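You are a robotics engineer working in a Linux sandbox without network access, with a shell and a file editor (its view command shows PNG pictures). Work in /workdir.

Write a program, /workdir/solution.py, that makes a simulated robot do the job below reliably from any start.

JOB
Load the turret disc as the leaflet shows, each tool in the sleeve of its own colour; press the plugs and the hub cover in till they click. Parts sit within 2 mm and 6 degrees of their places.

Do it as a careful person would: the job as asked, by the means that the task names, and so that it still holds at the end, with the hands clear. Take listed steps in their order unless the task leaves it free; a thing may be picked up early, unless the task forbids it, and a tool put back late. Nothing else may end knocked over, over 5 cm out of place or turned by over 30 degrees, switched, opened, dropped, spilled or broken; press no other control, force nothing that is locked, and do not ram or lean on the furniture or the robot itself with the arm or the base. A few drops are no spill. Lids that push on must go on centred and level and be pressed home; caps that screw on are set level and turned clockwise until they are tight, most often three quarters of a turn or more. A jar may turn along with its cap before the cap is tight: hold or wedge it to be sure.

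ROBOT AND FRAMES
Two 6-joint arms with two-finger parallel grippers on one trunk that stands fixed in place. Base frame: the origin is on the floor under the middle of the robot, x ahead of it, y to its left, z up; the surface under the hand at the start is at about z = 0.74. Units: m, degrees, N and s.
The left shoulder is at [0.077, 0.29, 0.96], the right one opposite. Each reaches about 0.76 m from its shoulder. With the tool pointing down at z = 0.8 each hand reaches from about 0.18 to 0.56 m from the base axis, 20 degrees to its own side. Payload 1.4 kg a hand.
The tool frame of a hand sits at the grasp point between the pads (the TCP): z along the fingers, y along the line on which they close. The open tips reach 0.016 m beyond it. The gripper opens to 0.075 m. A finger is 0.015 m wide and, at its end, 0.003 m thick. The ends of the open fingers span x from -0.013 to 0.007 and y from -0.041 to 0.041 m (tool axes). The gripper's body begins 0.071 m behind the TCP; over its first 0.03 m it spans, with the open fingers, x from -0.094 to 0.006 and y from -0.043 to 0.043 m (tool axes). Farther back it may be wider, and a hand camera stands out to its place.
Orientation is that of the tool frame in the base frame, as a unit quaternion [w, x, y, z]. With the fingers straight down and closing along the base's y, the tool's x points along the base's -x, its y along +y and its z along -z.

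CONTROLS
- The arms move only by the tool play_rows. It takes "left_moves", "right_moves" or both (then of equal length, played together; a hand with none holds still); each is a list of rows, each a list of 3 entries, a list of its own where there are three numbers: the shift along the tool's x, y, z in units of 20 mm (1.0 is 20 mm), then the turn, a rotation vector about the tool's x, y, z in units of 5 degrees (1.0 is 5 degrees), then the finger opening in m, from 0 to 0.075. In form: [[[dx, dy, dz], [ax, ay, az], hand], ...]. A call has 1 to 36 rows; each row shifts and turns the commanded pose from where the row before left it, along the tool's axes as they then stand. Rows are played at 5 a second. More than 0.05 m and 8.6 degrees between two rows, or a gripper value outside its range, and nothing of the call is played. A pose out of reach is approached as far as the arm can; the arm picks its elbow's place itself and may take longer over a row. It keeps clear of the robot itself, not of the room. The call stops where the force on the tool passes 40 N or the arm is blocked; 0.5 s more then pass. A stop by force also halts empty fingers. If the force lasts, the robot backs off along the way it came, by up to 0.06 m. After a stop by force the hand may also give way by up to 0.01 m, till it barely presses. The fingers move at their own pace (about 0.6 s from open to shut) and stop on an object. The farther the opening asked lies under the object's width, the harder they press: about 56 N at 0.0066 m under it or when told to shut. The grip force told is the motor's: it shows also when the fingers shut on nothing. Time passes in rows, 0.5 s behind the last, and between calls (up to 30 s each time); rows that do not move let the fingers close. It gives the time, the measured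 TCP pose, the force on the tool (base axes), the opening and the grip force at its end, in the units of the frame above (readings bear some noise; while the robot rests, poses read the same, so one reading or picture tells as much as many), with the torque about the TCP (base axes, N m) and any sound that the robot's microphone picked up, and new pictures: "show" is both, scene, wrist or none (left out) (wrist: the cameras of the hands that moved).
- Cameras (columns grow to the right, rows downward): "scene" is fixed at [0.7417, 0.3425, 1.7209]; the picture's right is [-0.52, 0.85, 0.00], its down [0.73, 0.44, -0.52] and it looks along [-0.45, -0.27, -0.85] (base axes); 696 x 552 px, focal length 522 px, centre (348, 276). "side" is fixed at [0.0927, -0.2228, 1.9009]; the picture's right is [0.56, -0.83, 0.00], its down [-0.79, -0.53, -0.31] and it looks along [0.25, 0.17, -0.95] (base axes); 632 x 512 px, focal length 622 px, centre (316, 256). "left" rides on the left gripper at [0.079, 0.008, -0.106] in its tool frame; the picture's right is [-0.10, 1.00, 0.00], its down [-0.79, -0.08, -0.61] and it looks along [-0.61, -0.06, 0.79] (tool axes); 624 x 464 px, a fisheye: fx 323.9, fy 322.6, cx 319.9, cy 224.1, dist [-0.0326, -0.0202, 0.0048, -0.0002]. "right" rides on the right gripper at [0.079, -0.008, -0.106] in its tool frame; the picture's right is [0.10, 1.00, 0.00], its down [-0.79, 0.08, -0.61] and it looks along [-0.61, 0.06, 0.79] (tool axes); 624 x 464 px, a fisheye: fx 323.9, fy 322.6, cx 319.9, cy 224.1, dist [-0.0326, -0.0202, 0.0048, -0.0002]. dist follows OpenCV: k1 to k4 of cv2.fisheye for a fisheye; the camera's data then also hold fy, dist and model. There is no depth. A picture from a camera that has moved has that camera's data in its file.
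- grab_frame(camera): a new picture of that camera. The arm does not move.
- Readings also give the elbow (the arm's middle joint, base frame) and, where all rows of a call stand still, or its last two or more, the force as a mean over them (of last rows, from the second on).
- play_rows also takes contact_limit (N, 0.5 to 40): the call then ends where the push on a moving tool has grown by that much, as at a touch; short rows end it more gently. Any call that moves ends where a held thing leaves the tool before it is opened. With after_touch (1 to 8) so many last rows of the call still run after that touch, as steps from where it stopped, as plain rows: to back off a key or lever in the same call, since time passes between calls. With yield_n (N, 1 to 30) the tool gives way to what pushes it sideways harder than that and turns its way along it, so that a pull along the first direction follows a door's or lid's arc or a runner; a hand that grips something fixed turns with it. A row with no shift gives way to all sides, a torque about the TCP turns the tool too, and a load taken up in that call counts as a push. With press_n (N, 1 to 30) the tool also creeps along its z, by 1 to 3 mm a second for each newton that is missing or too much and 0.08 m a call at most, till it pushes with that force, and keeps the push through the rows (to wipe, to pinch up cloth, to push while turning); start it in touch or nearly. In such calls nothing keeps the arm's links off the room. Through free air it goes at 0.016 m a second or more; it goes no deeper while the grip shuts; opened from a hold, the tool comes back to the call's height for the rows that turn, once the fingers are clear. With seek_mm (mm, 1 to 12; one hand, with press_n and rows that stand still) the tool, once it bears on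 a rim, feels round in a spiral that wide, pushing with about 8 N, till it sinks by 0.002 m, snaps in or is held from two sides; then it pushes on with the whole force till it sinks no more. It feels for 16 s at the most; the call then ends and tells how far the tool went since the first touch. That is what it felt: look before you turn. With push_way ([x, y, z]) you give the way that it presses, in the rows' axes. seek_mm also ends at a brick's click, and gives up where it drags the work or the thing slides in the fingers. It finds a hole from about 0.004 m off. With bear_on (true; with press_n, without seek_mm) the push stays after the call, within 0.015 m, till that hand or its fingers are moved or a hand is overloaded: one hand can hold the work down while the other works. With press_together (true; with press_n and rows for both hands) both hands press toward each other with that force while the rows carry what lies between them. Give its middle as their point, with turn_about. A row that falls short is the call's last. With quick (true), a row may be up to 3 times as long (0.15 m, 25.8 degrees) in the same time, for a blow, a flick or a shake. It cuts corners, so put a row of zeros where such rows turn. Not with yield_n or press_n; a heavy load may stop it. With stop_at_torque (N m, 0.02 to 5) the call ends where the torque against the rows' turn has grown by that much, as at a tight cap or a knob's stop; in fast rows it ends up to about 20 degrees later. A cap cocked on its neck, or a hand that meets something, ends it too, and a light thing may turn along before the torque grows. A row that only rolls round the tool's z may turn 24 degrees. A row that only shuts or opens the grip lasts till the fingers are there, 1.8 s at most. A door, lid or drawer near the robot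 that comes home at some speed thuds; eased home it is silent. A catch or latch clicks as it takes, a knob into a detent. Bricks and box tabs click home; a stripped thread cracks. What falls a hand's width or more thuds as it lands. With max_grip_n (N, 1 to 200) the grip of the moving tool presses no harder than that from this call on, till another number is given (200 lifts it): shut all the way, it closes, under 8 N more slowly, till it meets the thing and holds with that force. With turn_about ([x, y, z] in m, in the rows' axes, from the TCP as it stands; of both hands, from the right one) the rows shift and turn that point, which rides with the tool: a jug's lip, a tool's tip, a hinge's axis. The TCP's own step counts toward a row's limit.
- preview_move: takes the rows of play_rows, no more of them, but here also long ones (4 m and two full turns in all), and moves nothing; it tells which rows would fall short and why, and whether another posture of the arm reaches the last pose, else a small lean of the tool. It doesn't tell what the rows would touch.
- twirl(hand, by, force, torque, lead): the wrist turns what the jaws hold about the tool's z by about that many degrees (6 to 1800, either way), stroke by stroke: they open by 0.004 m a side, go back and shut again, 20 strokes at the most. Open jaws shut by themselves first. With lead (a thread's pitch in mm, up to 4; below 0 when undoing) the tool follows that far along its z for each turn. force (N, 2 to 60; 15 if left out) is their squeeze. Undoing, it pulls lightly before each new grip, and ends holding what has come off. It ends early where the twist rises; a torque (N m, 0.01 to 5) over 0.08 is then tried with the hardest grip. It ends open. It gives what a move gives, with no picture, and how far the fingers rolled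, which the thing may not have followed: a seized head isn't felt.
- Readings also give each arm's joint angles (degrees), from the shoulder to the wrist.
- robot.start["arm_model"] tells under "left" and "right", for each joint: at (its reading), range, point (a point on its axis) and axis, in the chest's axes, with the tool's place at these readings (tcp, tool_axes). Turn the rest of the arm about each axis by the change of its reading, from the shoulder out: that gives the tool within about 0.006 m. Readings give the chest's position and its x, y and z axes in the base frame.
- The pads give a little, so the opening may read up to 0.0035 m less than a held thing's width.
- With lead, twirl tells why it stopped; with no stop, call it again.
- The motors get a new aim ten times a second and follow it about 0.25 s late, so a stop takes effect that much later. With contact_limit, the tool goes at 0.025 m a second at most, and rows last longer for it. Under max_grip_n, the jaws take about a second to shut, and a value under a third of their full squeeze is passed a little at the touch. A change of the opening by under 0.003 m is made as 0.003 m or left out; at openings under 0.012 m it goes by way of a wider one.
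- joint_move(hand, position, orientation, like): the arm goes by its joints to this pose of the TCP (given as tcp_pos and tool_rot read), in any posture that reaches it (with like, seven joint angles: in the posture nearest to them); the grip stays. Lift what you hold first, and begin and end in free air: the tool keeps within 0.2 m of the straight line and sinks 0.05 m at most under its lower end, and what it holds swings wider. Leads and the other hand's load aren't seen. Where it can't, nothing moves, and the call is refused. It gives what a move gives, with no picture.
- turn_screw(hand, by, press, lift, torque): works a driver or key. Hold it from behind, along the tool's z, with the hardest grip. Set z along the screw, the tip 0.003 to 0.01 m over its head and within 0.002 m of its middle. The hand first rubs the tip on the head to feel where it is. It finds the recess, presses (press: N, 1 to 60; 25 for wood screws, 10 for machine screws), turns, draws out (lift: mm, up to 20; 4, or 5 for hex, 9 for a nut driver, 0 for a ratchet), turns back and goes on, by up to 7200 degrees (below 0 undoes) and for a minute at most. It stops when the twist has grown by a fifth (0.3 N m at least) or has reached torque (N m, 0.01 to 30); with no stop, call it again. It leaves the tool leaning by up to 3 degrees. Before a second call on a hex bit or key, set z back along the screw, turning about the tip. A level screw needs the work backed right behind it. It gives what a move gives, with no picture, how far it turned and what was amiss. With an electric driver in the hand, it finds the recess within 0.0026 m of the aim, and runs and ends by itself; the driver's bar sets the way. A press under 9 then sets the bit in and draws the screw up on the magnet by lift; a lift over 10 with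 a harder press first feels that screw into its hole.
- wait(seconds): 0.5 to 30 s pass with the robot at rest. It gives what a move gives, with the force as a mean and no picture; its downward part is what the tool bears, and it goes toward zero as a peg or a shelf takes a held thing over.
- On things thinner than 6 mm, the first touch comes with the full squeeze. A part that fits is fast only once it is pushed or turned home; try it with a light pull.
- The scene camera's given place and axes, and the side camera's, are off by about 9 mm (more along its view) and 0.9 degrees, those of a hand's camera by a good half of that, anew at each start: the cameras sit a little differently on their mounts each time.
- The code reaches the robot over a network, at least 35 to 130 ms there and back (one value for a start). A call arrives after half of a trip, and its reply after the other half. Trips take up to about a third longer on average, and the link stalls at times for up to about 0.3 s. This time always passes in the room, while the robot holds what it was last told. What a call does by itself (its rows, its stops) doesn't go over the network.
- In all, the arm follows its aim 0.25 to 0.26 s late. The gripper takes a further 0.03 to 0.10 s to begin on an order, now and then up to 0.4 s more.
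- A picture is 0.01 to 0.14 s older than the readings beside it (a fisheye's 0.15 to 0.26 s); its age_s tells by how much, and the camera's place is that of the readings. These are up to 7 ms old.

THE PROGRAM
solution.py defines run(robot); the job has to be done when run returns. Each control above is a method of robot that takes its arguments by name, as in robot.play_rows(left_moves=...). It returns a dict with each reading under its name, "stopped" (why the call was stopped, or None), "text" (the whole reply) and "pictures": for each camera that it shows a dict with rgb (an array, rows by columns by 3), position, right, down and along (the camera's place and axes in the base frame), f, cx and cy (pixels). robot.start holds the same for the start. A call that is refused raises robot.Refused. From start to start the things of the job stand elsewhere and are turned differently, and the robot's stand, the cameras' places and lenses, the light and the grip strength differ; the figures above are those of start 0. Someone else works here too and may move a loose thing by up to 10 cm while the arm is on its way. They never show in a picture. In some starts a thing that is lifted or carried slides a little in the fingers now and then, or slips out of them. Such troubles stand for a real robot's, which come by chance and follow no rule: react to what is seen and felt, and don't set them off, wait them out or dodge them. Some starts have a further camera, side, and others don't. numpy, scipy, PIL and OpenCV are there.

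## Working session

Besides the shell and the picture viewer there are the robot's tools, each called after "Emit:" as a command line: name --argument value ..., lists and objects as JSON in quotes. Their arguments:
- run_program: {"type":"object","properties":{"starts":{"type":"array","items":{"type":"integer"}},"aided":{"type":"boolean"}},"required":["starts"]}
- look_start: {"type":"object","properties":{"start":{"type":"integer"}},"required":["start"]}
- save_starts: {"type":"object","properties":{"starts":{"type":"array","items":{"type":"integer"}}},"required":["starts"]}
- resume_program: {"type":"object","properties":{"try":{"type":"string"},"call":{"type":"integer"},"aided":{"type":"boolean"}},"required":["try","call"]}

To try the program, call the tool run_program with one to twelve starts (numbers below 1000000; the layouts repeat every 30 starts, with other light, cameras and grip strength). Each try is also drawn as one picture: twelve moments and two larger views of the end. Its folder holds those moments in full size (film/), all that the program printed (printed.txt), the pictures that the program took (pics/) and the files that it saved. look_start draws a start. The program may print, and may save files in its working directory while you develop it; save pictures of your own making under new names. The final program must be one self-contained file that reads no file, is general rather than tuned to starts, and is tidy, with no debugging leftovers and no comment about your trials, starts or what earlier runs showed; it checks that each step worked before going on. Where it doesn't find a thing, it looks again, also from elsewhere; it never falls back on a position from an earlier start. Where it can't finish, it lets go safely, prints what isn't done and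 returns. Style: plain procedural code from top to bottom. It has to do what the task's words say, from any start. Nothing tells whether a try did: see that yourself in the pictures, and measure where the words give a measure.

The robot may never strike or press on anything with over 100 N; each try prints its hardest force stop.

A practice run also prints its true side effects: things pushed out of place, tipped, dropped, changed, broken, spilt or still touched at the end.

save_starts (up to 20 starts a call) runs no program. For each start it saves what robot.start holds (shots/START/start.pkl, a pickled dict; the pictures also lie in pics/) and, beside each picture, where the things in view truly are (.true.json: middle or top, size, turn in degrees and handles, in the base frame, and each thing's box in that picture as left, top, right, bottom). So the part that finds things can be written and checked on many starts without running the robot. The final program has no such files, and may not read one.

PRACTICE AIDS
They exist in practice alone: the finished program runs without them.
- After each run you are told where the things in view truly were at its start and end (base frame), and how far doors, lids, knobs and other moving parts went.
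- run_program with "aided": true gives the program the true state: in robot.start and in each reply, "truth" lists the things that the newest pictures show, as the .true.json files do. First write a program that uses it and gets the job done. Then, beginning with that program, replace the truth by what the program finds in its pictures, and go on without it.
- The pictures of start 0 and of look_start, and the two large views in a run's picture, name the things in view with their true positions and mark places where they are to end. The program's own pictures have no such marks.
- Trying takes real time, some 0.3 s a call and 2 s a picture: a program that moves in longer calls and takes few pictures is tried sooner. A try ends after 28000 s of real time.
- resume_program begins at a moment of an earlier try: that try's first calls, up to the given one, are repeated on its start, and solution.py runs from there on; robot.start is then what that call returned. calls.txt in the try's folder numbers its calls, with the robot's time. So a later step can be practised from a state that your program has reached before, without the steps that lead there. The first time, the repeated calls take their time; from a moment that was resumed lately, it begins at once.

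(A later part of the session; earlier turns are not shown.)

```bash
cd /workdir && cat src/a_math.py src/b_arm.py src/c_shapes.py
```

```text
import numpy as np
import cv2
from scipy.ndimage import gaussian_filter, gaussian_filter1d, maximum_filter
from scipy.optimize import least_squares
from scipy.spatial import ConvexHull
from scipy.spatial.transform import Rotation

DEG = np.pi / 180
HANDS = ("left", "right")
UP = np.array([0.0, 0.0, 1.0])
DOWN = np.diag([-1.0, 1.0, -1.0, 1.0])


# ---------------------------------------------------------------- poses (4 x 4 matrices, or stacks of them)

def unit(v):
    return v / (np.linalg.norm(v, axis=-1, keepdims=True) + 1e-12)


def pose(place=(0, 0, 0), turn=np.eye(3)):
    place, turn = np.asarray(place, float), np.asarray(turn, float)
    out = np.zeros(np.broadcast_shapes(place.shape[:-1], turn.shape[:-2]) + (4, 4))
    out[..., :3, :3], out[..., :3, 3], out[..., 3, 3] = turn, place, 1
    return out


def spin(axis, angle):
    """A turn about the x, y or z axis (0, 1, 2)."""
    i, j = (axis + 1) % 3, (axis + 2) % 3
    out = np.zeros(np.shape(angle) + (4, 4)) + np.eye(4)
    out[..., i, i] = out[..., j, j] = np.cos(angle)
    out[..., j, i], out[..., i, j] = np.sin(angle), -np.sin(angle)
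    return out


def inverse(t):
    back = np.swapaxes(t[..., :3, :3], -1, -2)
    return pose(-(back @ t[..., :3, 3:])[..., 0], back)


def carry(t, points):
    return np.asarray(points) @ np.swapaxes(t[..., :3, :3], -1, -2) + (t[..., None, :3, 3] if t.ndim > 2 else t[:3, 3])


def from_six(v):
    return pose(v[..., :3], Rotation.from_rotvec(v[..., 3:]).as_matrix())


def to_six(t):
    return np.concatenate([t[..., :3, 3], Rotation.from_matrix(t[..., :3, :3]).as_rotvec()], -1)


def raised(t, height):
    return pose(np.multiply.outer(height, UP)) @ t


def wrapped(angle):
    return (angle + np.pi) % (2 * np.pi) - np.pi


def heading(t):
    return np.arctan2(t[..., 1, 0], t[..., 0, 0])


def slant(t):
    return np.arccos(np.clip(t[..., 2, 2], -1, 1))


def ring(count, first=0.0):
    angle = first + np.arange(count) * 2 * np.pi / count
    return np.stack([np.cos(angle), np.sin(angle), 0 * angle], 1)


# ---------------------------------------------------------------- arm kinematics

# How near to straight the elbow may be planned, and how near it may be commanded when the arm trails.
STRAIGHTEST, STRAIGHTEST_COMMAND = -60 * DEG, -69 * DEG


def make_arm(start, hand):
    """Link lengths and joint ranges, with the joints counted from upper arm upright and tool down."""
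    model, used = start["arm_model"][hand], [0, 1, 3, 4, 5, 6]
    zero = np.array([0, 0, 90, 90, 90, 0]) * DEG
    chest = pose(start["chest position"])
    frame, points, signs = chest, [], []
    for k, j in enumerate(used):
        axis, point = unit(np.array(model["axis"][j])), np.array(model["point"][j])
        points.append(carry(frame, point))
        signs.append(np.sign((frame[:3, :3] @ axis).sum()))
        frame = frame @ pose(point, Rotation.from_rotvec(axis * (zero[k] - model["at"][j] * DEG)).as_matrix()) @ pose(-point)
    wrist = np.array([points[5][0], points[5][1], points[4][2]])
    links = np.diff([[*points[0][:2], points[1][2]], points[1], points[2], points[3], wrist, carry(frame, model["tcp"])], axis=0)
    limits = np.sort((np.array(model["range"])[used] * DEG - zero[:, None]) * np.array(signs)[:, None], 1)
    commands = limits + [DEG / 2, -DEG / 2]
    limits[2, 0], commands[2, 0] = STRAIGHTEST, STRAIGHTEST_COMMAND
    return dict(hand=hand, base=np.array([*points[0][:2], points[1][2]]), links=links * [1, 0, 1], limits=limits, commands=commands)


def joint_frames(arm, q):
    frames = [pose(arm["base"]) @ spin(2, q[..., 0])]
    for k, axis in enumerate((1, 1, 1, 0)):
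        frames.append(frames[-1] @ pose(arm["links"][k]) @ spin(axis, q[..., k + 1]))
    return frames + [frames[-1] @ spin(2, q[..., 5]) @ pose(arm["links"][4]) @ DOWN]


def forward(arm, q):
    return joint_frames(arm, q)[-1]


def joints_for(arm, tool):
    """Joint angles for a tool pose; NaN where the arm is too short."""
    _, upper, fore, drop, grip = arm["links"]
    wrist = tool @ DOWN @ pose(-grip)
    x, y, z = np.moveaxis(wrist[..., :3, 3] - arm["base"], -1, 0)
    yaw = np.arctan2(y, x)
    m = spin(2, -yaw) @ wrist
    pitch = np.arctan2(m[..., 0, 2], m[..., 2, 2])
    out = np.hypot(x, y) - arm["links"][0, 0] - drop[2] * np.sin(pitch)
    up = z - drop[2] * np.cos(pitch)
    a, b, span = np.linalg.norm(upper), np.linalg.norm(fore), np.hypot(out, up)
    cosine = (a * a + span * span - b * b) / (2 * a * span)
    shoulder = np.arctan2(out, up) - np.arccos(np.where(np.abs(cosine) < 1.002, np.clip(cosine, -1, 1), np.nan))
    forearm = np.arctan2(out - a * np.sin(shoulder), up - a * np.cos(shoulder)) - np.arctan2(fore[0], fore[2])
    return np.stack([yaw, shoulder, forearm - shoulder, wrapped(pitch - forearm), -np.arcsin(np.clip(m[..., 1, 2], -1, 1)),
                     np.arctan2(m[..., 1, 0], m[..., 1, 1])], -1)


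# ---------------------------------------------------------------- where a hand truly is

# Per arm: 6 joint offsets, 4 sags (rad per 100 N m), 6 for the camera's mount, 6 for the arm's foot.
TUNE_MEAN = np.r_[np.zeros(6), 0.04, -0.2, 0.8, 1.7, np.zeros(10), -0.65 * DEG, 0]
TUNE_SPREAD = np.r_[np.array([0.8, 0.8, 0.8, 2, 2, 3]) * DEG, 0.08, 0.15, 0.4, 0.8,
                    0.004, 0.004, 0.007, [0.4 * DEG] * 3, 0.001, 0.001, 0.002, 0.4 * DEG, 0.4 * DEG, 0.01 * DEG]
BACKLASH = 0.12 * DEG
STIFFNESS = np.array([80, 80, 80, 10, 10, 10])


def gravity_load(arm, q):
    frames = joint_frames(arm, q)
    at = [f[..., :3, 3] for f in frames]
    masses = (((at[2] + at[3]) / 2, 1.0, 2), (at[3], 0.5, 3), (at[4], 0.4, 4), ((frames[5] @ [-0.044, 0, -0.1, 1])[..., :3], 0.7, 5))
    return np.stack([sum((np.cross(centre - at[j], -9.81 * kg * UP) * frames[j][..., :3, axis]).sum(-1)
                         for centre, kg, link in masses if link >= j) for j, axis in ((1, 1), (2, 1), (3, 1), (4, 0))], -1)


def joint_error(arm, q, slack, tune):
    error = tune[:6] + 0 * q
    error[..., 1:5] += gravity_load(arm, q) * tune[6:10] / 100
    error[..., 0] -= BACKLASH * slack
    return error


def foot_error(arm, tune):
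    return pose(arm["base"]) @ from_six(tune[16:]) @ pose(-arm["base"])


def modelled_tool(arm, q, slack, tune):
    return foot_error(arm, tune) @ forward(arm, q + joint_error(arm, q, slack, tune))


def camera_mount(arm, tune):
    return arm["mount"] @ from_six(tune[10:16])


def tool_now(arm):
    return arm["nudge"] @ modelled_tool(arm, arm["joints"], arm["slack"], arm["tune"])


def readings_for(arm, tool):
    """The joint readings at which the tool truly has this pose."""
    q = joints_for(arm, inverse(arm["nudge"] @ foot_error(arm, arm["tune"])) @ tool)
    return q - joint_error(arm, q, arm["slack"], arm["tune"])


def joint_room(arm, q):
    room = np.minimum(q - arm["limits"][:, 0], arm["limits"][:, 1] - q).min(-1)
    return np.where(np.isnan(room), -1.0, room)


def push_offsets(arm, q, point):
    """How far each joint must be commanded past its angle for each newton of downward push at a point."""
    frames = joint_frames(arm, q)
    axes = [(frames[min(k, 4)][:3, axis], frames[min(k, 4)][:3, 3]) for k, axis in enumerate((2, 1, 1, 1, 0, 2))]
    return np.array([-np.cross(axis, point - pivot)[2] for axis, pivot in axes]) / STIFFNESS


def tool_pose(place, facing, lean):
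    """A tool pose whose fingers point down and, by lean, toward the compass direction facing."""
    return pose(place) @ spin(2, facing) @ spin(1, -np.asarray(lean)) @ DOWN


def told_camera(picture):
    axes = np.stack([picture["right"], picture["down"], picture["along"]], 1)
    return pose(picture["position"], Rotation.from_matrix(axes).as_matrix())


def told_tool(reply, hand):
    return pose(reply[hand + "_tcp_pos"], Rotation.from_quat(np.roll(reply[hand + "_tool_rot"], -1)).as_matrix())


def take_readings(arm, reply):
    hand = arm["hand"]
    told = told_tool(reply, hand)
    if hand in reply["pictures"]:
        camera = told_camera(reply["pictures"][hand])
        arm["pictures"] += 1
        arm["mount"] = arm["mount"] @ from_six(to_six(inverse(told @ arm["mount"]) @ camera) / arm["pictures"])
        told = camera @ inverse(arm["mount"])
    q = joints_for(arm, told)
    arm["slack"] = np.clip(arm["slack"] + (q[0] - arm["joints"][0]) / BACKLASH, -1, 1)
    arm.update(joints=q, width=reply[hand + "_width"])


def start_arm(start, hand):
    arm, told = make_arm(start, hand), told_tool(start, hand)
    arm.update(side=1 if hand == "left" else -1, tune=TUNE_MEAN.copy(), nudge=np.eye(4), joints=joints_for(arm, told), trail=np.zeros(6),
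               command=joints_for(arm, told), parked=True, slack=0.0, opening=min(start[hand + "_width"], 0.075), held=None, pictures=0, fixes=[], finger_fixes=[],
               mount=inverse(told) @ told_camera(start["pictures"][hand]))
    take_readings(arm, start)
    return arm


# ---------------------------------------------------------------- moving

class Dropped(Exception):
    """The held part has left the hand, or has caught on something and must be let go."""


def rows_along(arm, path, opening):
    tools = forward(arm, np.concatenate([arm["command"][None], path]))
    steps = to_six(inverse(tools[:-1]) @ tools[1:])
    return {arm["hand"] + "_moves": [[(s[:3] / 0.02).tolist(), (s[3:] / (5 * DEG)).tolist(), float(opening)] for s in steps]}


def come_to_rest(job, arm, reply):
    """After a call was cut short, makes the pose that the hand has got to its commanded pose."""
    hand = arm["hand"]
    arm["command"], arm["trail"] = arm["joints"], np.zeros(6)
    try:
        job["robot"].joint_move(hand=hand, position=reply[hand + "_tcp_pos"], orientation=reply[hand + "_tool_rot"],
                                like=reply[hand + "_joint angles"])
    except job["robot"].Refused:
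        job["robot"].wait(seconds=0.5)


def play(job, arm, path, picture=False):
    """Commands these joint angles, one set a row, and returns the last reply. Raises Dropped if the hand has lost its load."""
    path = np.array(list(path) + [path[-1]] * 2 * picture)
    while len(path):
        batch, path = path[:36], path[36:]
        reply = job["robot"].play_rows(**rows_along(arm, batch, arm["opening"]), show="wrist" if picture and not len(path) else "none")
        for each in job["arms"]:
            take_readings(each, reply)
        job["clicked"] |= any(line.startswith("heard") and ("snap" in line or "click" in line) for line in reply["text"].split("\n"))
        arm["command"] = batch[-1]
        note_reply(job, arm, reply)  #dev
        cut_short = reply["stopped"] or "out of reach" in reply["text"]
        if cut_short:
            come_to_rest(job, arm, reply)
        if arm["held"] and (arm["width"] < arm["held_width"] / 2 or "left the tool" in reply["text"]):
            raise Dropped
        if cut_short:
            return dict(play(job, arm, [arm["command"]], True), stopped=reply["stopped"]) if picture else reply
    return reply


def joint_path(arm, stops, pace=1.0):
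    """Joint angles along straight lines through the stops, eased in and out and spaced to suit the rows."""
    fine = np.concatenate([stops[:1]] + [np.linspace(a, b, 40)[1:] for a, b in zip(stops[:-1], stops[1:])])
    tools = forward(arm, fine)
    steps = to_six(inverse(tools[:-1]) @ tools[1:])
    rows = np.maximum(np.linalg.norm(steps[:, :3], axis=1) / 0.04, np.linalg.norm(steps[:, 3:], axis=1) / (7.5 * DEG)) / pace
    rows = np.maximum(rows, np.abs(np.diff(fine[:, 1:4], axis=0)).max(1) / (5.5 * DEG))
    rows = np.r_[0, np.cumsum(rows + 1e-9)]
    count = int(np.ceil(rows[-1])) + 2
    speed = np.minimum(np.minimum(np.arange(1, count + 1), np.arange(count, 0, -1)) / 2.5, 1)
    speed = speed if speed.sum() >= rows[-1] else np.insert(speed, count // 2, 1)
    return np.stack([np.interp(np.cumsum(speed) / speed.sum() * rows[-1], rows, joint) for joint in fine.T], 1)


def set_opening(job, arm, opening, picture=False):
    arm["opening"] = min(opening, 0.075)
    return play(job, arm, [arm["command"]], picture)


def swing(job, arm, stops, picture=False, pace=1.0):
    """Moves through these joint angles, leaving out those that the arm cannot take."""
    stops = [np.clip(q, *arm["commands"].T) for q in stops if not np.isnan(q).any()]
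    return play(job, arm, joint_path(arm, np.array([arm["command"], *stops]), pace), picture)


def round_foot(arm, azimuth, radius, height, turn, lean):
    """A tool pose given about the arm's foot, with the angles in degrees toward the arm's own side."""
    azimuth = arm["side"] * azimuth * DEG
    return tool_pose([*(arm["base"] + radius * ring(1, azimuth)[0])[:2], height], azimuth + arm["side"] * turn * DEG, lean * DEG)


# ---------------------------------------------------------------- shapes (sizes in mm, origin at the foot)

TABLE = 0.74
# Red, green and blue once the wood is balanced, then the spreads of saturation, hue and brightness.
PALETTE = dict(any=(95, 90, 82, 0, 0.35, 0.8), wood=(128, 104, 75, 0.12, 0.025, 0.4), grey=(118, 119, 120, 0, 0.025, 0.25),
               steel=(86, 81, 69, 1.0, 0.09, 0.45), dark=(45, 44, 43, 0, 0.045, 0.36), black=(20, 20, 21, 0, 0.06, 0.5),
               red=(140, 50, 44, 0.25, 0.07, 0.4), blue=(48, 84, 155, 0.22, 0.06, 0.4), green=(50, 122, 65, 0.2, 0.05, 0.4),
               white=(165, 162, 156, 0.6, 0.025, 0.28), orange=(155, 78, 29, 0.25, 0.07, 0.4), yellow=(155, 127, 28, 0.22, 0.04, 0.4),
               gold=(130, 100, 36, 0.3, 0.05, 0.45), rack=(70, 105, 77, 0.12, 0.035, 0.35), paper=(168, 165, 158, 0, 0.04, 0.35),
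               cream=(140, 133, 120, 0.6, 0.025, 0.33))
COLOURS = tuple(PALETTE)
LABELS = ("red", "blue", "yellow", "green", "white", "yellow", "orange", "yellow")
STATIONS = pose([0, 0, 0.06]) @ spin(2, np.pi + np.arange(8) * np.pi / 4) @ pose([0.085, 0, 0])
SEAT_HEIGHTS = dict(cover=-0.008, plug=-0.012, holder=-0.036, sleeve=0.008, tool=0.0065)
SHANKS = dict(white=16, orange=20, green=14, red=10, blue=12)
SOCKETS = dict(holder=("holder rack", [(x, y, 6) for x in (-36.3, 36.3) for y in (-74.5, 0, 74.5)]),
               sleeve=("tool rack", [(-29, y, 12) for y in range(-110, 110, 54)]),
               tool=("tool rack", [(31, y, 4) for y in range(-110, 110, 54)]))


def solid(colour, corners, spacing=3.0):
    """A convex solid: its planes, and short pieces of its edges with the two faces that meet there."""
    hull = ConvexHull(np.array(corners) / 1000)
    facet, corner = np.nonzero(hull.neighbors > np.arange(len(hull.neighbors))[:, None])
    faces = hull.equations[np.stack([facet, hull.neighbors[facet, corner]], 1), :3]
    a, b = (hull.points[hull.simplices[facet, (corner + k) % 3]] for k in (1, 2))
    count = np.maximum(1, np.round(np.linalg.norm(b - a, axis=1) * 1000 / spacing)).astype(int)
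    count *= (faces[:, 0] * faces[:, 1]).sum(1) < 0.99999
    edge = np.repeat(np.arange(len(count)), count)
    piece = (b - a)[edge] / count[edge, None]
    middle = (hull.min_bound + hull.max_bound) / 2
    return dict(colour=COLOURS.index(colour), corners=hull.points, planes=np.unique(hull.equations.round(7), axis=0),
                middle=middle, radius=np.linalg.norm(hull.points - middle, axis=1).max(), volume=hull.volume, pieces=piece, faces=faces[edge],
                points=a[edge] + piece * (np.arange(len(edge)) - (np.cumsum(count) - count)[edge] + 0.5)[:, None])


def turned(colour, *profile, at=(0, 0)):
    """A round solid from pairs of diameter and height."""
    sides = 32 if profile[0][0] > 18 else 16
    return solid(colour, np.concatenate([ring(sides) * across / 2 * (1 + 3.3 / sides ** 2) + [*at, z] for across, z in profile]))


def rod(colour, across, low, high, at=(0, 0)):
    return turned(colour, (across, low), (across, high), at=at)


def prism(colour, outline, low, high, spacing=3.0):
    return solid(colour, [(x, y, z) for x, y, *_ in outline for z in (low, high)], spacing)


def block(colour, x, y, z, spacing=3.0):
    return prism(colour, [(a, b) for a in x for b in y], *z, spacing)


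def spot(colour, across, z, at=(0, 0)):
    return rod(colour, across, z - 0.5, z + 0.05, at)


def shape(*solids, unmarked=("any", "steel", "black")):
    """Solids that belong together. The unmarked colours are left out when the shape is searched for."""
    whole = {key: np.concatenate([s[key] for s in solids]) for key in ("corners", "points", "pieces", "faces")}
    middle = (whole["corners"].min(0) + whole["corners"].max(0)) / 2
    return dict(whole, solids=solids, middle=middle, radius=np.linalg.norm(whole["corners"] - middle, axis=1).max(),
                unmarked=unmarked, area=sum(s["radius"] ** 2 * 2 for s in solids if COLOURS[s["colour"]] not in unmarked),
                balance=np.average([s["middle"] for s in solids], 0, [s["volume"] for s in solids]),
                middles=np.array([s["middle"] for s in solids]), radii=np.array([s["radius"] for s in solids]))


def make_shapes():
    """The shapes of the things on the table, by name."""
    shapes = {}
    places, outline = STATIONS[:, :2, 3] * 1000, ring(8, np.pi / 8) * 127.3
    shapes["disc"] = shape(
        prism("steel", outline, 18, 59.9, 6), prism("grey", outline, 59.5, 60, 6), rod("dark", 150, 0, 18), spot("any", 40.7, 60),
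        *[block(colour, (x - 8.6, x + 9.3), (y - 8.4, y + 8.4), (59.5, 60.9)) for colour, (x, y) in zip(LABELS, places * 47 / 85)],
        *[spot("black", 20.2, 60, at) for at in places], *[spot("black", 6, 60, at) for at in places * 1.2],
        unmarked=("any", "steel", "black", "grey", "dark"))
    shapes["table"] = shape(block("wood", (-232, 472), (-650, 650), (-30, 0), 500))
    shapes["platform"] = shape(block("dark", (-200, 165), (-430, 430), (60, 120), 500), *[rod("dark", 100, 120, 260, (60, y)) for y in (-300, 300)])
    shapes["pointer"] = shape(prism("orange", [(-123, 0), (-149.8, 14.4), (-149.8, -14.4)], 0, 52), block("dark", (-140, -70), (-14, 14), (0, 4)))
    shapes["tool rack"] = shape(block("rack", (-56, 56), (-131, 131), (0, 28), 8),
                                *[spot("any", across, 28, at[:2]) for kind, across in (("sleeve", 26), ("tool", 18)) for at in SOCKETS[kind][1]])
    shapes["holder rack"] = shape(block("rack", (-67.7, 67.7), (-107.7, 107.7), (0, 42), 8),
                                  *[spot("black", 21, 42, at[:2]) for at in SOCKETS["holder"][1]])
    shapes["leaflet"] = shape(solid("paper", [(x + back, y, z) for x, z in ((0, 3), (151, 263)) for y in (-210, 210) for back in (0, 3)], 10))
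    shapes["cover"] = shape(rod("dark", 39.5, 0, 8), turned("dark", (54, 8), (54, 20), (50, 22)))
    shapes["plug"] = shape(rod("yellow", 20, 0, 12), rod("yellow", 41.8, 12, 15), turned("yellow", (22, 15), (22, 25.5), (19, 27)))
    shapes["holder"] = shape(
        rod("steel", 20, 0, 36), rod("steel", 5.5, 30, 36, (17, 0)), spot("black", 26, 70),
        prism("dark", [(x, y * side) for x, y in ((21.9, 21.9), (-12.5, 21.9), (-21.9, 12.5)) for side in (1, -1)], 36, 70),
        spot("gold", 6.3, 70, (17, 16.7)), spot("gold", 6.3, 70, (17, -16.7)), unmarked=("steel", "black", "gold"))
    heads = dict(white=[rod("steel", 16, 58, 63), turned("dark", (25, 63), (27.8, 69.5), (1, 85))],
                 orange=[rod("steel", 20, 58, 62), turned("gold", (27.5, 62), (27.5, 74.5), (24.5, 76))],
                 green=[rod("steel", 14.2, 58, 99)],
                 red=[turned("steel", (10, 58), (10, 79), (1, 85.5))],
                 blue=[rod("steel", 12, 58, 61.5), turned("gold", (11.3, 61.5), (11.3, 104), (1, 107.5))])
    for colour, shank in SHANKS.items():
        shapes[colour + " sleeve"] = shape(rod("steel", 24.6, 0, 26), rod(colour, 31.8, 26, 36), spot("any", shank + 0.5, 36))
        shapes[colour + " tool"] = shape(rod("steel", shank, 0, 44), rod(colour.replace("white", "cream"), shank + 0.2, 44, 58), *heads[colour])
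    return shapes


def make_finger(side):
    """A finger in the tool's axes, with its pad at y = 0."""
    tip = [(6.3, 0, 15.8), (6.3, 3.1, 15.8), (-3.8, 0, 15.1), (-3.8, 3.1, 15.1), (-9.6, 0, 10.4)]
    waist = [(6.3, 0, -10.2), (6.3, 7.6, -10.2), (-26.2, 0.35, -10.2), (-26.2, 4, -10.2)]
    root = [(6.3, 0, -58.2), (6.3, 27.4, -58.2), (-88.7, 8.4, -58.2), (-88.7, 25, -58.2)]
    return shape(solid("dark", np.array(tip + waist) * [1, side, 1], 1.5), solid("dark", np.array(waist + root) * [1, side, 1]),
                 block("dark", (-90, 6.3), (0, 28 * side), (-72, -58), 50))


SHAPES = make_shapes()
FINGERS = {side: make_finger(side) for side in (1, -1)}
PALM = shape(block("dark", (-94, 7), (-48, 48), (-101, -58), 20), rod("dark", 62, -195, -101, (-44, 0)))


def make_thing(name, place):
    return dict(name=name, kind=name.split()[-1], shape=SHAPES[name], pose=place, done=False)


def room_round(disc):
    """What stands fixed: the table that bears the disc, the robot's platform and the disc's pointer."""
    return [make_thing("table", disc), make_thing("platform", pose([0, 0, TABLE])), make_thing("pointer", disc)]


def gripper(tool, width):
    return [dict(name="finger", shape=FINGERS[side], pose=tool @ pose([0, side * width / 2, 0])) for side in (1, -1)] + [
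        dict(name="palm", shape=PALM, pose=tool)]


def toward(rays, offsets, radii):
    """For each ray and ball, whether the ray meets it."""
    return rays @ offsets.T > np.where((offsets ** 2).sum(-1) > radii ** 2, np.sqrt(np.abs((offsets ** 2).sum(-1) - radii ** 2)), -9)


def trace(eye, rays, things):
    """For rays from one point: how far they go, the colour they meet and the index of the thing."""
    nearness, colour, owner = np.full(len(rays), 0.1), np.zeros(len(rays), int), np.full(len(rays), -1)
    middles = np.array([carry(thing["pose"], thing["shape"]["middle"]) for thing in things])
    meets = toward(rays, middles - eye, np.array([thing["shape"]["radius"] for thing in things]))
    for k in np.nonzero(meets.any(0))[0]:
        form, place, chosen = things[k]["shape"], things[k]["pose"], np.nonzero(meets[:, k])[0]
        start, ways = (eye - place[:3, 3]) @ place[:3, :3], rays[chosen] @ place[:3, :3]
        near = toward(ways, form["middles"] - start, form["radii"])
        for j in np.nonzero(near.any(0))[0]:
            planes, index = form["solids"][j]["planes"], chosen[near[:, j]]
            outside = planes[:, :3] @ start + planes[:, 3]
            if outside.max() > 0:
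                crossing = -(planes[:, :3] / (outside[:, None] + 1e-12)) @ ways[near[:, j]].T
                enter = crossing[outside > 0].min(0)
                hit = enter > np.maximum(crossing[outside <= 0].max(0), nearness[index])
                nearness[index[hit]], colour[index[hit]], owner[index[hit]] = enter[hit], form["solids"][j]["colour"], k
    return 1 / nearness, colour, owner
```

```bash
cd /workdir && cat src/d_vision.py src/e_calib.py src/e_room.py
```

```text
# ---------------------------------------------------------------- pictures

def make_lens(picture):
    """A fisheye's figures, with the ray of each pixel."""
    lens = dict(focal=np.array([picture["f"], picture["fy"]]), centre=np.array([picture["cx"], picture["cy"]]),
                bend=np.r_[picture["dist"][::-1], 1], gain=np.ones(3))
    height, width = picture["rgb"].shape[:2]
    flat = (np.stack(np.meshgrid(np.arange(width), np.arange(height)), -1) - lens["centre"]) / lens["focal"]
    angles = np.linspace(0, 1.45, 300)
    angle = np.interp(np.linalg.norm(flat, axis=2), angles * np.polyval(lens["bend"], angles ** 2), angles)[..., None]
    lens["rays"] = np.concatenate([unit(flat) * np.sin(angle), np.cos(angle)], -1).astype(np.float32)
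    lit = cv2.morphologyEx((picture["rgb"].max(2) > 5).astype(np.uint8), cv2.MORPH_CLOSE, np.ones((9, 9)))
    lens["valid"] = cv2.erode(lit, np.ones((9, 9)), borderValue=0)
    return lens


def pixels(view, points):
    lens, local = view["lens"], (points - view["camera"][:3, 3]) @ view["camera"][:3, :3]
    angle = np.minimum(np.arctan2(np.hypot(local[..., 0], local[..., 1]), local[..., 2]), 1.45)[..., None]
    return unit(local[..., :2]) * angle * np.polyval(lens["bend"], angle ** 2) * lens["focal"] + lens["centre"]


def sample(image, at):
    """A picture's values at pixel places given as rows by columns by 2."""
    return cv2.remap(image, at.astype(np.float32), None, cv2.INTER_LINEAR)


def is_valid(view, at):
    valid = view["lens"]["valid"]
    return valid[np.clip(at[..., 1], 0, valid.shape[0] - 1).astype(int), np.clip(at[..., 0], 0, valid.shape[1] - 1).astype(int)] > 0


def tint(rgb):
    """Two figures for the hue and one for the brightness."""
    logs = np.log(rgb + np.float32(8))
    return np.stack([logs[..., 0] - logs[..., 1], logs[..., 2] - logs[..., 1], (logs[..., 0] + logs[..., 1] + logs[..., 2]) / 3])


TINTS = np.concatenate([tint(np.array(list(PALETTE.values()))[:, :3]), np.array(list(PALETTE.values()))[:, 3:].T]).astype(np.float32)
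TRUST = np.array([dict(any=0.4, black=0.4, steel=0.6).get(colour, 1.0) for colour in COLOURS])
TELLING = np.array([dict(any=0, black=0.3, steel=0.3).get(colour, 1.0) for colour in COLOURS])


def likeness(tints, colour):
    """The probability density of tints for a colour (an index, or an array of them)."""
    a, b, bright, saturation, hue, brightness = TINTS[:, colour]
    da, db, noise = tints[0] - a, tints[1] - b, hue ** 2 + 4 * np.exp(-2 * tints[2])
    long = noise + saturation ** 2 * (a * a + b * b)
    miss = (da * da + db * db - (saturation * (da * a + db * b)) ** 2 / long) / noise + ((tints[2] - bright) / brightness) ** 2
    return (1 + miss / 8) ** -5.5 / (np.sqrt(noise * long) * brightness)


def find_edges(view, things, scene, reach):
    """For pieces of the things' visible outlines: the place, the way across in pixels per m, a weight, and the edges seen near by."""
    eye = view["camera"][:3, 3]
    points = np.concatenate([carry(t["pose"], t["shape"]["points"]) for t in things])
    pieces, faces = (np.concatenate([t["shape"][key] @ t["pose"][:3, :3].T for t in things]) for key in ("pieces", "faces"))
    front = np.einsum("nkc,nc->nk", faces, eye - points) > 0
    keep = (front[:, 0] != front[:, 1]) | (front[:, 0] & ((faces[:, 0] * faces[:, 1]).sum(1) < 0.9))
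    keep &= is_valid(view, pixels(view, points))
    points, pieces = points[keep], pieces[keep]
    at, across = pixels(view, points), unit(np.cross(points - eye, pieces))
    along = pixels(view, points + pieces) - at
    normal = unit(along[:, ::-1] * [1, -1])
    scale = ((pixels(view, points + 1e-4 * across) - at) * normal).sum(1)[:, None] / 1e-4 + 1e-6
    rays = points + np.multiply.outer([0, -1.2, 1.2], across / scale) - eye
    far, colour, owner = (x.reshape(3, -1) for x in trace(eye, unit(rays).reshape(-1, 3), things + scene))
    clear, own = far > np.linalg.norm(rays[0], axis=1) - 0.0007, (owner >= 0) & (owner < len(things))
    keep = clear[0] & (clear | own)[1:].all(0) & (colour[1] != colour[2])
    if not keep.any():
        return None
    at, along, normal, colour = at[keep], along[keep], normal[keep], colour[:, keep, None]
    steps = np.arange(-reach - 3, reach + 3.1, 0.5)
    line = at[:, None] + steps[:, None] * normal[:, None]
    profile = sum(sample(view["rgb"], line + k * unit(along)[:, None]).astype(np.float32) for k in (-1, 0, 1)) * view["lens"]["gain"] / 3
    slope = np.linalg.norm(gaussian_filter1d(profile, 1.5, axis=1, order=1), axis=2)
    tints = tint(gaussian_filter1d(profile, 1.0, axis=1))
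    before, after = (likeness(tints, colour[k]) + 0.3 * likeness(tints, 0) for k in (1, 2))
    odds = np.clip(np.log(before / after), -2.5, 2.5)
    change = (odds[:, :-10] + odds[:, 2:-8] - odds[:, 8:-2] - odds[:, 10:]) / 2
    low, peak, high = slope[:, 4:-6], slope[:, 5:-5], slope[:, 6:-4]
    strength = (peak / (1.5 + np.exp(tints[2][:, 5:-5]) / 50)) ** 2
    scores = ((peak >= low) & (peak > high)) * strength / (1 + strength) / (1 + np.exp(1 - change))
    offsets = steps[5:-5] + 0.25 * np.clip((high - low) / np.maximum(2 * peak - low - high, 1e-6), -1, 1)
    best = np.argsort(-scores, axis=1)[:, :4]
    weights = np.minimum(np.linalg.norm(along, axis=1) / 3, 1.5) * TRUST[colour[1:, :, 0]].min(0)
    return points[keep], (across * scale)[keep], weights, np.take_along_axis(offsets, best, 1), np.take_along_axis(scores, best, 1)


def fit(things, views, others, spread, reach=6, frame=None, blur=0.7):
    """Moves the things as one body till their outlines lie on the pictures' edges.

    spread: how far they may shift and turn in the frame's axes. Returns the share of the outline that was matched,
    the amount matched, and the pictures' information about those six figures."""
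    frame, prior, moved = things[0]["pose"] if frame is None else frame, np.diag(1 / np.square(spread)), np.zeros(6)
    for width in (reach, max(3, 2 * blur), 2 + blur)[:3 if reach > 8 else 2]:
        found = [find_edges(view, things, [t for t in others + view["hand"] if not any(t is u for u in things)], width) for view in views]
        if not any(found):
            return dict(share=0.0, amount=0.0, information=np.zeros((6, 6)))
        points, across, weights, offsets, scores = (np.concatenate(x) for x in zip(*filter(None, found)))
        across = across @ frame[:3, :3]
        rows, step = np.concatenate([across, np.cross(carry(inverse(frame), points), across)], 1), np.zeros(6)
        for soft in np.geomspace(width / 1.4, blur, 10):
            near = scores * np.exp(-0.5 * ((offsets - (rows @ step)[:, None]) / soft) ** 2)
            matched = weights * near.sum(1) / (near.sum(1) + 0.15)
            weighted = rows.T * matched / max(soft, 1) ** 2
            step = np.linalg.solve(weighted @ rows + prior, weighted @ ((near * offsets).sum(1) / (near.sum(1) + 1e-9)) - prior @ moved)
        for thing in things:
            thing["pose"] = frame @ from_six(step) @ inverse(frame) @ thing["pose"]
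        frame, moved = frame @ from_six(step), moved + step
    return dict(share=matched.sum() / weights.sum(), amount=matched.sum(), information=weighted @ rows)


def support(tints, colour, behind):
    """How much rather the tints are of this colour than of what would show without the thing, from -1 to 1."""
    other = likeness(tints, 0)
    odds = np.clip(np.log((likeness(tints, colour) + 0.1 * other) / (likeness(tints, behind) + 0.5 * other)) / 2, -1, 1)
    return np.where((behind == 0) | (behind == COLOURS.index("paper")), np.minimum(odds, 0.2), odds)


def agreement(thing, views, others):
    """How well each of the thing's colours shows where it should be seen (-1 to 1), and the area seen in multiples of its own."""
    totals, areas = np.zeros((2, len(COLOURS)))
    for view in views:
        eye, rim = view["camera"][:3, 3], pixels(view, carry(thing["pose"], thing["shape"]["corners"]))
        low, high = np.maximum(rim.min(0), 0).astype(int), np.maximum(rim.max(0) + 1, 0).astype(int)
        stride = int(1 + np.sqrt(np.prod(high - low)) / 50)
        box = slice(low[1], high[1], stride), slice(low[0], high[0], stride)
        valid = view["lens"]["valid"][box] > 0
        rays = view["lens"]["rays"][box][valid] @ view["camera"][:3, :3].T
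        far, colour, owner = trace(eye, rays, [thing])
        behind_far, behind, _ = trace(eye, rays[owner == 0], [t for t in others + view["hand"] if t is not thing])
        in_front = behind_far > far[owner == 0]
        seen = np.nonzero(owner == 0)[0][in_front]
        weights = (np.minimum(far[seen], 0.3) * stride / view["lens"]["focal"][0]) ** 2
        votes = support(tint(view["rgb"][box][valid][seen] * view["lens"]["gain"]), colour[seen], behind[in_front])
        totals += np.bincount(colour[seen], weights * votes, len(COLOURS))
        areas += np.bincount(colour[seen], weights, len(COLOURS))
    weights = areas ** 0.35 * TELLING
    return weights @ (totals / (areas + 1e-5)) / (weights.sum() + 0.1 * thing["shape"]["area"] ** 0.35), areas.sum() / thing["shape"]["area"]


def make_chart(views, others, low, high, cell=0.004):
    """A grid over a part of the table, on which the pictures' evidence is gathered when it is asked for."""
    grid = np.stack(np.meshgrid(*[np.arange(a, b, cell) for a, b in zip(low, high)], [0.0], indexing="ij"), -1)[:, :, 0]
    chart = dict(grid=grid, cell=cell, layers={}, views=[])
    for view in views:
        rays = view["lens"]["rays"][::2, ::2]
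        far, behind, _ = trace(view["camera"][:3, 3], rays.reshape(-1, 3) @ view["camera"][:3, :3].T, others + view["hand"])
        far = cv2.erode(far.reshape(rays.shape[:2]).astype(np.float32) * view["lens"]["valid"][::2, ::2], np.ones((3, 3)))
        chart["views"].append((view, far, behind.reshape(far.shape).astype(np.uint8)))
    return chart


def layer(chart, colour, height):
    """The mean evidence for a colour at a height over each cell."""
    if (colour, height) not in chart["layers"]:
        points, total, count = (chart["grid"] + height * UP).astype(np.float32), 0, 0.5
        for view, far, behind in chart["views"]:
            at, distance = pixels(view, points), np.linalg.norm(points - view["camera"][:3, 3], axis=2)
            weights = (sample(far, at / 2) > distance - 0.003) * np.minimum(1, 0.3 / distance) ** 2
            tints = tint(cv2.blur(view["rgb"], (3, 3))[::2, ::2] * view["lens"]["gain"].astype(np.float32))
            total, count = total + weights * sample(support(tints, colour, behind), at / 2), count + weights
        chart["layers"][colour, height] = (total / count).astype(np.float32)
    return chart["layers"][colour, height]


def sweep(chart, form, stance, turns, count=30):
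    """The likeliest poses for a shape in this stance, from marks just inside and outside its coloured solids."""
    marks = []
    for part in form["solids"]:
        if COLOURS[part["colour"]] not in form["unmarked"]:
            spokes = part["corners"][::max(1, len(part["corners"]) // 16)] - part["middle"]
            half = np.abs(spokes).max(0)
            inset = np.minimum(0.5, 0.005 / half)
            for factor, weight in ((1 - inset, 1.0), (1 + 1.5 * np.minimum(1, 0.005 / half) * [1, 1, 0], -0.4)):
                marks += [(part["colour"], point, weight) for point in carry(stance, part["middle"] + spokes * factor)]
    scores, size = [], chart["grid"].shape[1::-1]
    for turn in turns:
        total = 0
        for colour, point, weight in marks:
            x, y, z = carry(spin(2, turn), point)
            values = layer(chart, colour, round(z / 0.006) * 0.006)
            moved = cv2.warpAffine(values, np.array([[1, 0, -y / chart["cell"]], [0, 1, -x / chart["cell"]]]), size, borderValue=-0.3)
            total = total + weight * (moved if weight > 0 else np.maximum(moved, 0))
        scores.append(total * 2 / len(marks))
    best, which = np.max(scores, 0), np.argmax(scores, 0)
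    peaks = np.argwhere((best == cv2.dilate(best, np.ones((7, 7)))) & (best > 0))
    return [pose(chart["grid"][i, j]) @ spin(2, turns[which[i, j]]) @ stance for i, j in sorted(peaks, key=lambda p: -best[tuple(p)])[:count]]


# ---------------------------------------------------------------- learning how far the arms are off

def make_view(arm, picture):
    if "lens" not in arm:
        arm["lens"] = make_lens(picture)
    view = dict(arm=arm, lens=arm["lens"], rgb=picture["rgb"], joints=arm["joints"], slack=arm["slack"], width=arm["width"])
    return place_view(view, tool_now(arm))


def place_view(view, tool):
    view.update(tool=tool, camera=tool @ camera_mount(view["arm"], view["arm"]["tune"]), hand=gripper(tool, view["width"]))
    return view


def balance(views):
    """Sets a camera's colour gains so that the table's wood has its usual colour."""
    table = np.stack(np.meshgrid(np.linspace(0.22, 0.6, 30), np.linspace(-0.5, 0.5, 60), [TABLE]), -1)[:, :, 0]
    rgb = np.concatenate([sample(view["rgb"], pixels(view, table)).reshape(-1, 3) for view in views]).astype(float)
    wood = rgb[(rgb[:, 0] > 1.35 * rgb[:, 2]) & (rgb[:, 0] > 1.08 * rgb[:, 1]) & (rgb[:, 0] > 60)]
    ratios = np.median(wood / wood[:, 1:2], 0)
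    views[0]["lens"]["gain"] = np.array(PALETTE["wood"][:3]) / ratios / np.median(wood[:, 1])


def whitener(information, shift, turn):
    """Turns a pose's error into standard deviations, allowing for this much error that no picture reveals."""
    spread = np.linalg.inv(information + np.eye(6)) + np.diag([shift] * 3 + [turn] * 3) ** 2
    return np.linalg.cholesky(np.linalg.inv(spread)).T


def note_disc(view, disc, result):
    """Keeps where the disc was seen from the camera."""
    view["arm"]["fixes"].append((view["joints"], view["slack"], inverse(disc["pose"]) @ view["camera"],
                                 whitener(result["information"], 0.0005, 0.1 * DEG)))


def note_fingers(views):
    """Finds the open fingers in the clearest of these pictures, and so where the camera sits on the hand."""
    trials = []
    for view in views:
        fingers = gripper(view["tool"], view["width"])[:2]
        for reach in (24, 12):
            result = fit(fingers, [dict(view, hand=view["hand"][2:])], [], [0.006] * 3 + [0.2 * DEG] * 3, reach, view["tool"])
        tool = fingers[0]["pose"] @ pose([0, -view["width"] / 2, 0])
        trials.append((result["share"], inverse(tool) @ view["camera"], whitener(result["information"], 0.0004, DEG)))
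    views[0]["arm"]["finger_fixes"] = [max(trials, key=lambda trial: trial[0])[1:]]


def calibrate(job):
    """Fits both arms' errors and the disc's place to all that has been noted."""
    size = len(TUNE_MEAN)

    def misfit(values):
        disc = pose([*values[-3:-1], TABLE]) @ spin(2, values[-1])
        parts = []
        for arm, tune in zip(job["arms"], values[:-3].reshape(2, size)):
            parts.append((tune - TUNE_MEAN) / TUNE_SPREAD)
            mount = camera_mount(arm, tune)
            if arm["fixes"]:
                joints, slack, seen, whiten = (np.array(x) for x in zip(*arm["fixes"]))
                errors = (whiten @ to_six(seen @ inverse(modelled_tool(arm, joints, slack, tune) @ mount) @ disc)[..., None])[..., 0]
                parts.append((errors / (1 + (errors ** 2).sum(1, keepdims=True) / 25) ** 0.35).ravel())
            parts += [whiten @ to_six(seen @ inverse(mount)) for seen, whiten in arm["finger_fixes"]]
        return np.concatenate(parts)

    disc = job["disc"]["pose"]
    first = np.concatenate([arm["tune"] for arm in job["arms"]] + [[*disc[:2, 3], heading(disc)]])
    values = least_squares(misfit, first, x_scale=np.r_[TUNE_SPREAD, TUNE_SPREAD, 0.01, 0.01, 0.01], max_nfev=15).x
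    for arm, tune in zip(job["arms"], values[:-3].reshape(2, size)):
        arm["tune"] = tune
    job["disc"]["pose"] = pose([*values[-3:-1], TABLE]) @ spin(2, values[-1])


def spot_disc(view):
    """Searches one picture for the disc; notes and returns it if it is there."""
    room = room_round(pose([0.4, 0, TABLE]))[:2]
    chart = make_chart([view], room[:1], (0.2, -0.4), (0.66, 0.4))
    for place in sweep(chart, SHAPES["disc"], raised(np.eye(4), TABLE), np.arange(-15, 16, 5) * DEG, 1):
        disc = make_thing("disc", place)
        for reach in (14, 6, 3):
            result = fit([disc], [view], room, [0.02] * 3 + [4 * DEG] * 3, reach, raised(disc["pose"], 0.06))
        if result["share"] > 0.5 and result["amount"] > 120:
            note_disc(view, disc, result)
            return disc


# ---------------------------------------------------------------- free room

CELL, MAP_CORNER, MAP_SIZE = 0.002, np.array([-0.4, -1.2]), (800, 1200)
MARGINS = (0.0, 0.002, 0.004, 0.007, 0.011, 0.017)


def relief(things):
    """Maps of the things' heights, widened by each of the margins."""
    heights = np.full(MAP_SIZE, TABLE, np.float32)
    for thing in things:
        for part in thing["shape"]["solids"] if thing["name"] != "table" else ():
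            cells = (carry(thing["pose"], part["corners"])[:, :2] - MAP_CORNER) / CELL
            box = tuple(slice(int(a), int(b) + 2) for a, b in zip(cells.min(0), cells.max(0)))
            planes = part["planes"] @ inverse(thing["pose"])
            rise = np.where(np.abs(planes[:, 2]) < 1e-4, 1e-4, planes[:, 2])
            levels = -((np.moveaxis(np.mgrid[box], 0, -1) * CELL + MAP_CORNER) @ planes[:, :2].T + planes[:, 3]) / rise
            top, bottom = levels[..., rise > 0].min(-1), levels[..., rise < 0].max(-1)
            heights[box] = np.maximum(heights[box], np.where(top > bottom, top, 0))
    discs = [np.hypot(*np.mgrid[-9:10, -9:10]) * CELL <= margin + CELL / 4 for margin in MARGINS]
    return np.stack([cv2.dilate(heights, disc.astype(np.uint8)) for disc in discs], -1)


def under(maps, points):
    cells = np.clip(np.nan_to_num((points[..., :2] - MAP_CORNER) / CELL + 0.5).astype(int), 0, np.array(MAP_SIZE) - 1)
    return maps[cells[..., 0], cells[..., 1]]


def clearance(maps, points):
    """How many of the margins all these points keep."""
    return (under(maps, points) < points[..., 2:]).all(-2).sum(-1)


def skin(solids, spacing):
    """Points spread over the solids' surfaces."""
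    points = [part["corners"] for part in solids]
    for corners in points[:]:
        for a, b, c in corners[ConvexHull(corners).simplices]:
            count = int(np.linalg.norm([b - a, c - a, c - b], axis=1).max() / spacing) + 1
            points.append([a + ((b - a) * i + (c - a) * j) / count for i in range(count + 1) for j in range(count + 1 - i)])
    points = np.concatenate(points)
    return points[np.unique(np.floor(points / spacing), axis=0, return_index=True)[1]]


FINGER_SKIN = np.concatenate([FINGERS[1]["solids"][0]["corners"], skin(FINGERS[1]["solids"][:1], 0.005), skin(FINGERS[1]["solids"][1:], 0.009)])
PALM_SKIN = skin(PALM["solids"] + (block("dark", (0, 90), (-8, 8), (-134, -118)),), 0.013)
CAMERA_SKIN = skin([block("dark", (-20, 20), (-20, 20), (-30, 3))], 0.009)
WRIST_SKIN = carry(spin(1, np.pi / 2), skin([rod("dark", 62, -35, 98)], 0.02))


def hand_points(arm, q, tools, width):
    """Points all over the hand, its camera and the wrist, put a little low the farther they are from the fingertips."""
    fingers = [(FINGER_SKIN + [0, width / 2, 0]) * [1, side, 1] for side in (1, -1)]
    local = np.concatenate(fingers + [PALM_SKIN, carry(arm["mount"], CAMERA_SKIN)])
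    doubt = 0.0005 + 0.035 * np.hypot(local[:, 0], local[:, 2] - 0.013)
    return np.concatenate([carry(tools, local) - doubt[:, None] * UP, carry(joint_frames(arm, q)[4], WRIST_SKIN) - 0.01 * UP], -2)


def leaning_readings(arm, tools):
    """Joint readings for these poses, each leaned outward as far as is needed to keep the joints in range."""
    x, y, _ = (tools[:, :3, 3] - arm["base"]).T
    about = pose(tools[:, :3, 3]) @ spin(2, np.arctan2(y, x))
    q = readings_for(arm, about[:, None] @ spin(1, -np.arange(0, 50, 0.25) * DEG) @ (inverse(about) @ tools)[:, None])
    fits = joint_room(arm, q) > DEG
    return np.where(fits.any(1)[:, None], q[np.arange(len(q)), fits.argmax(1)], np.nan)
```

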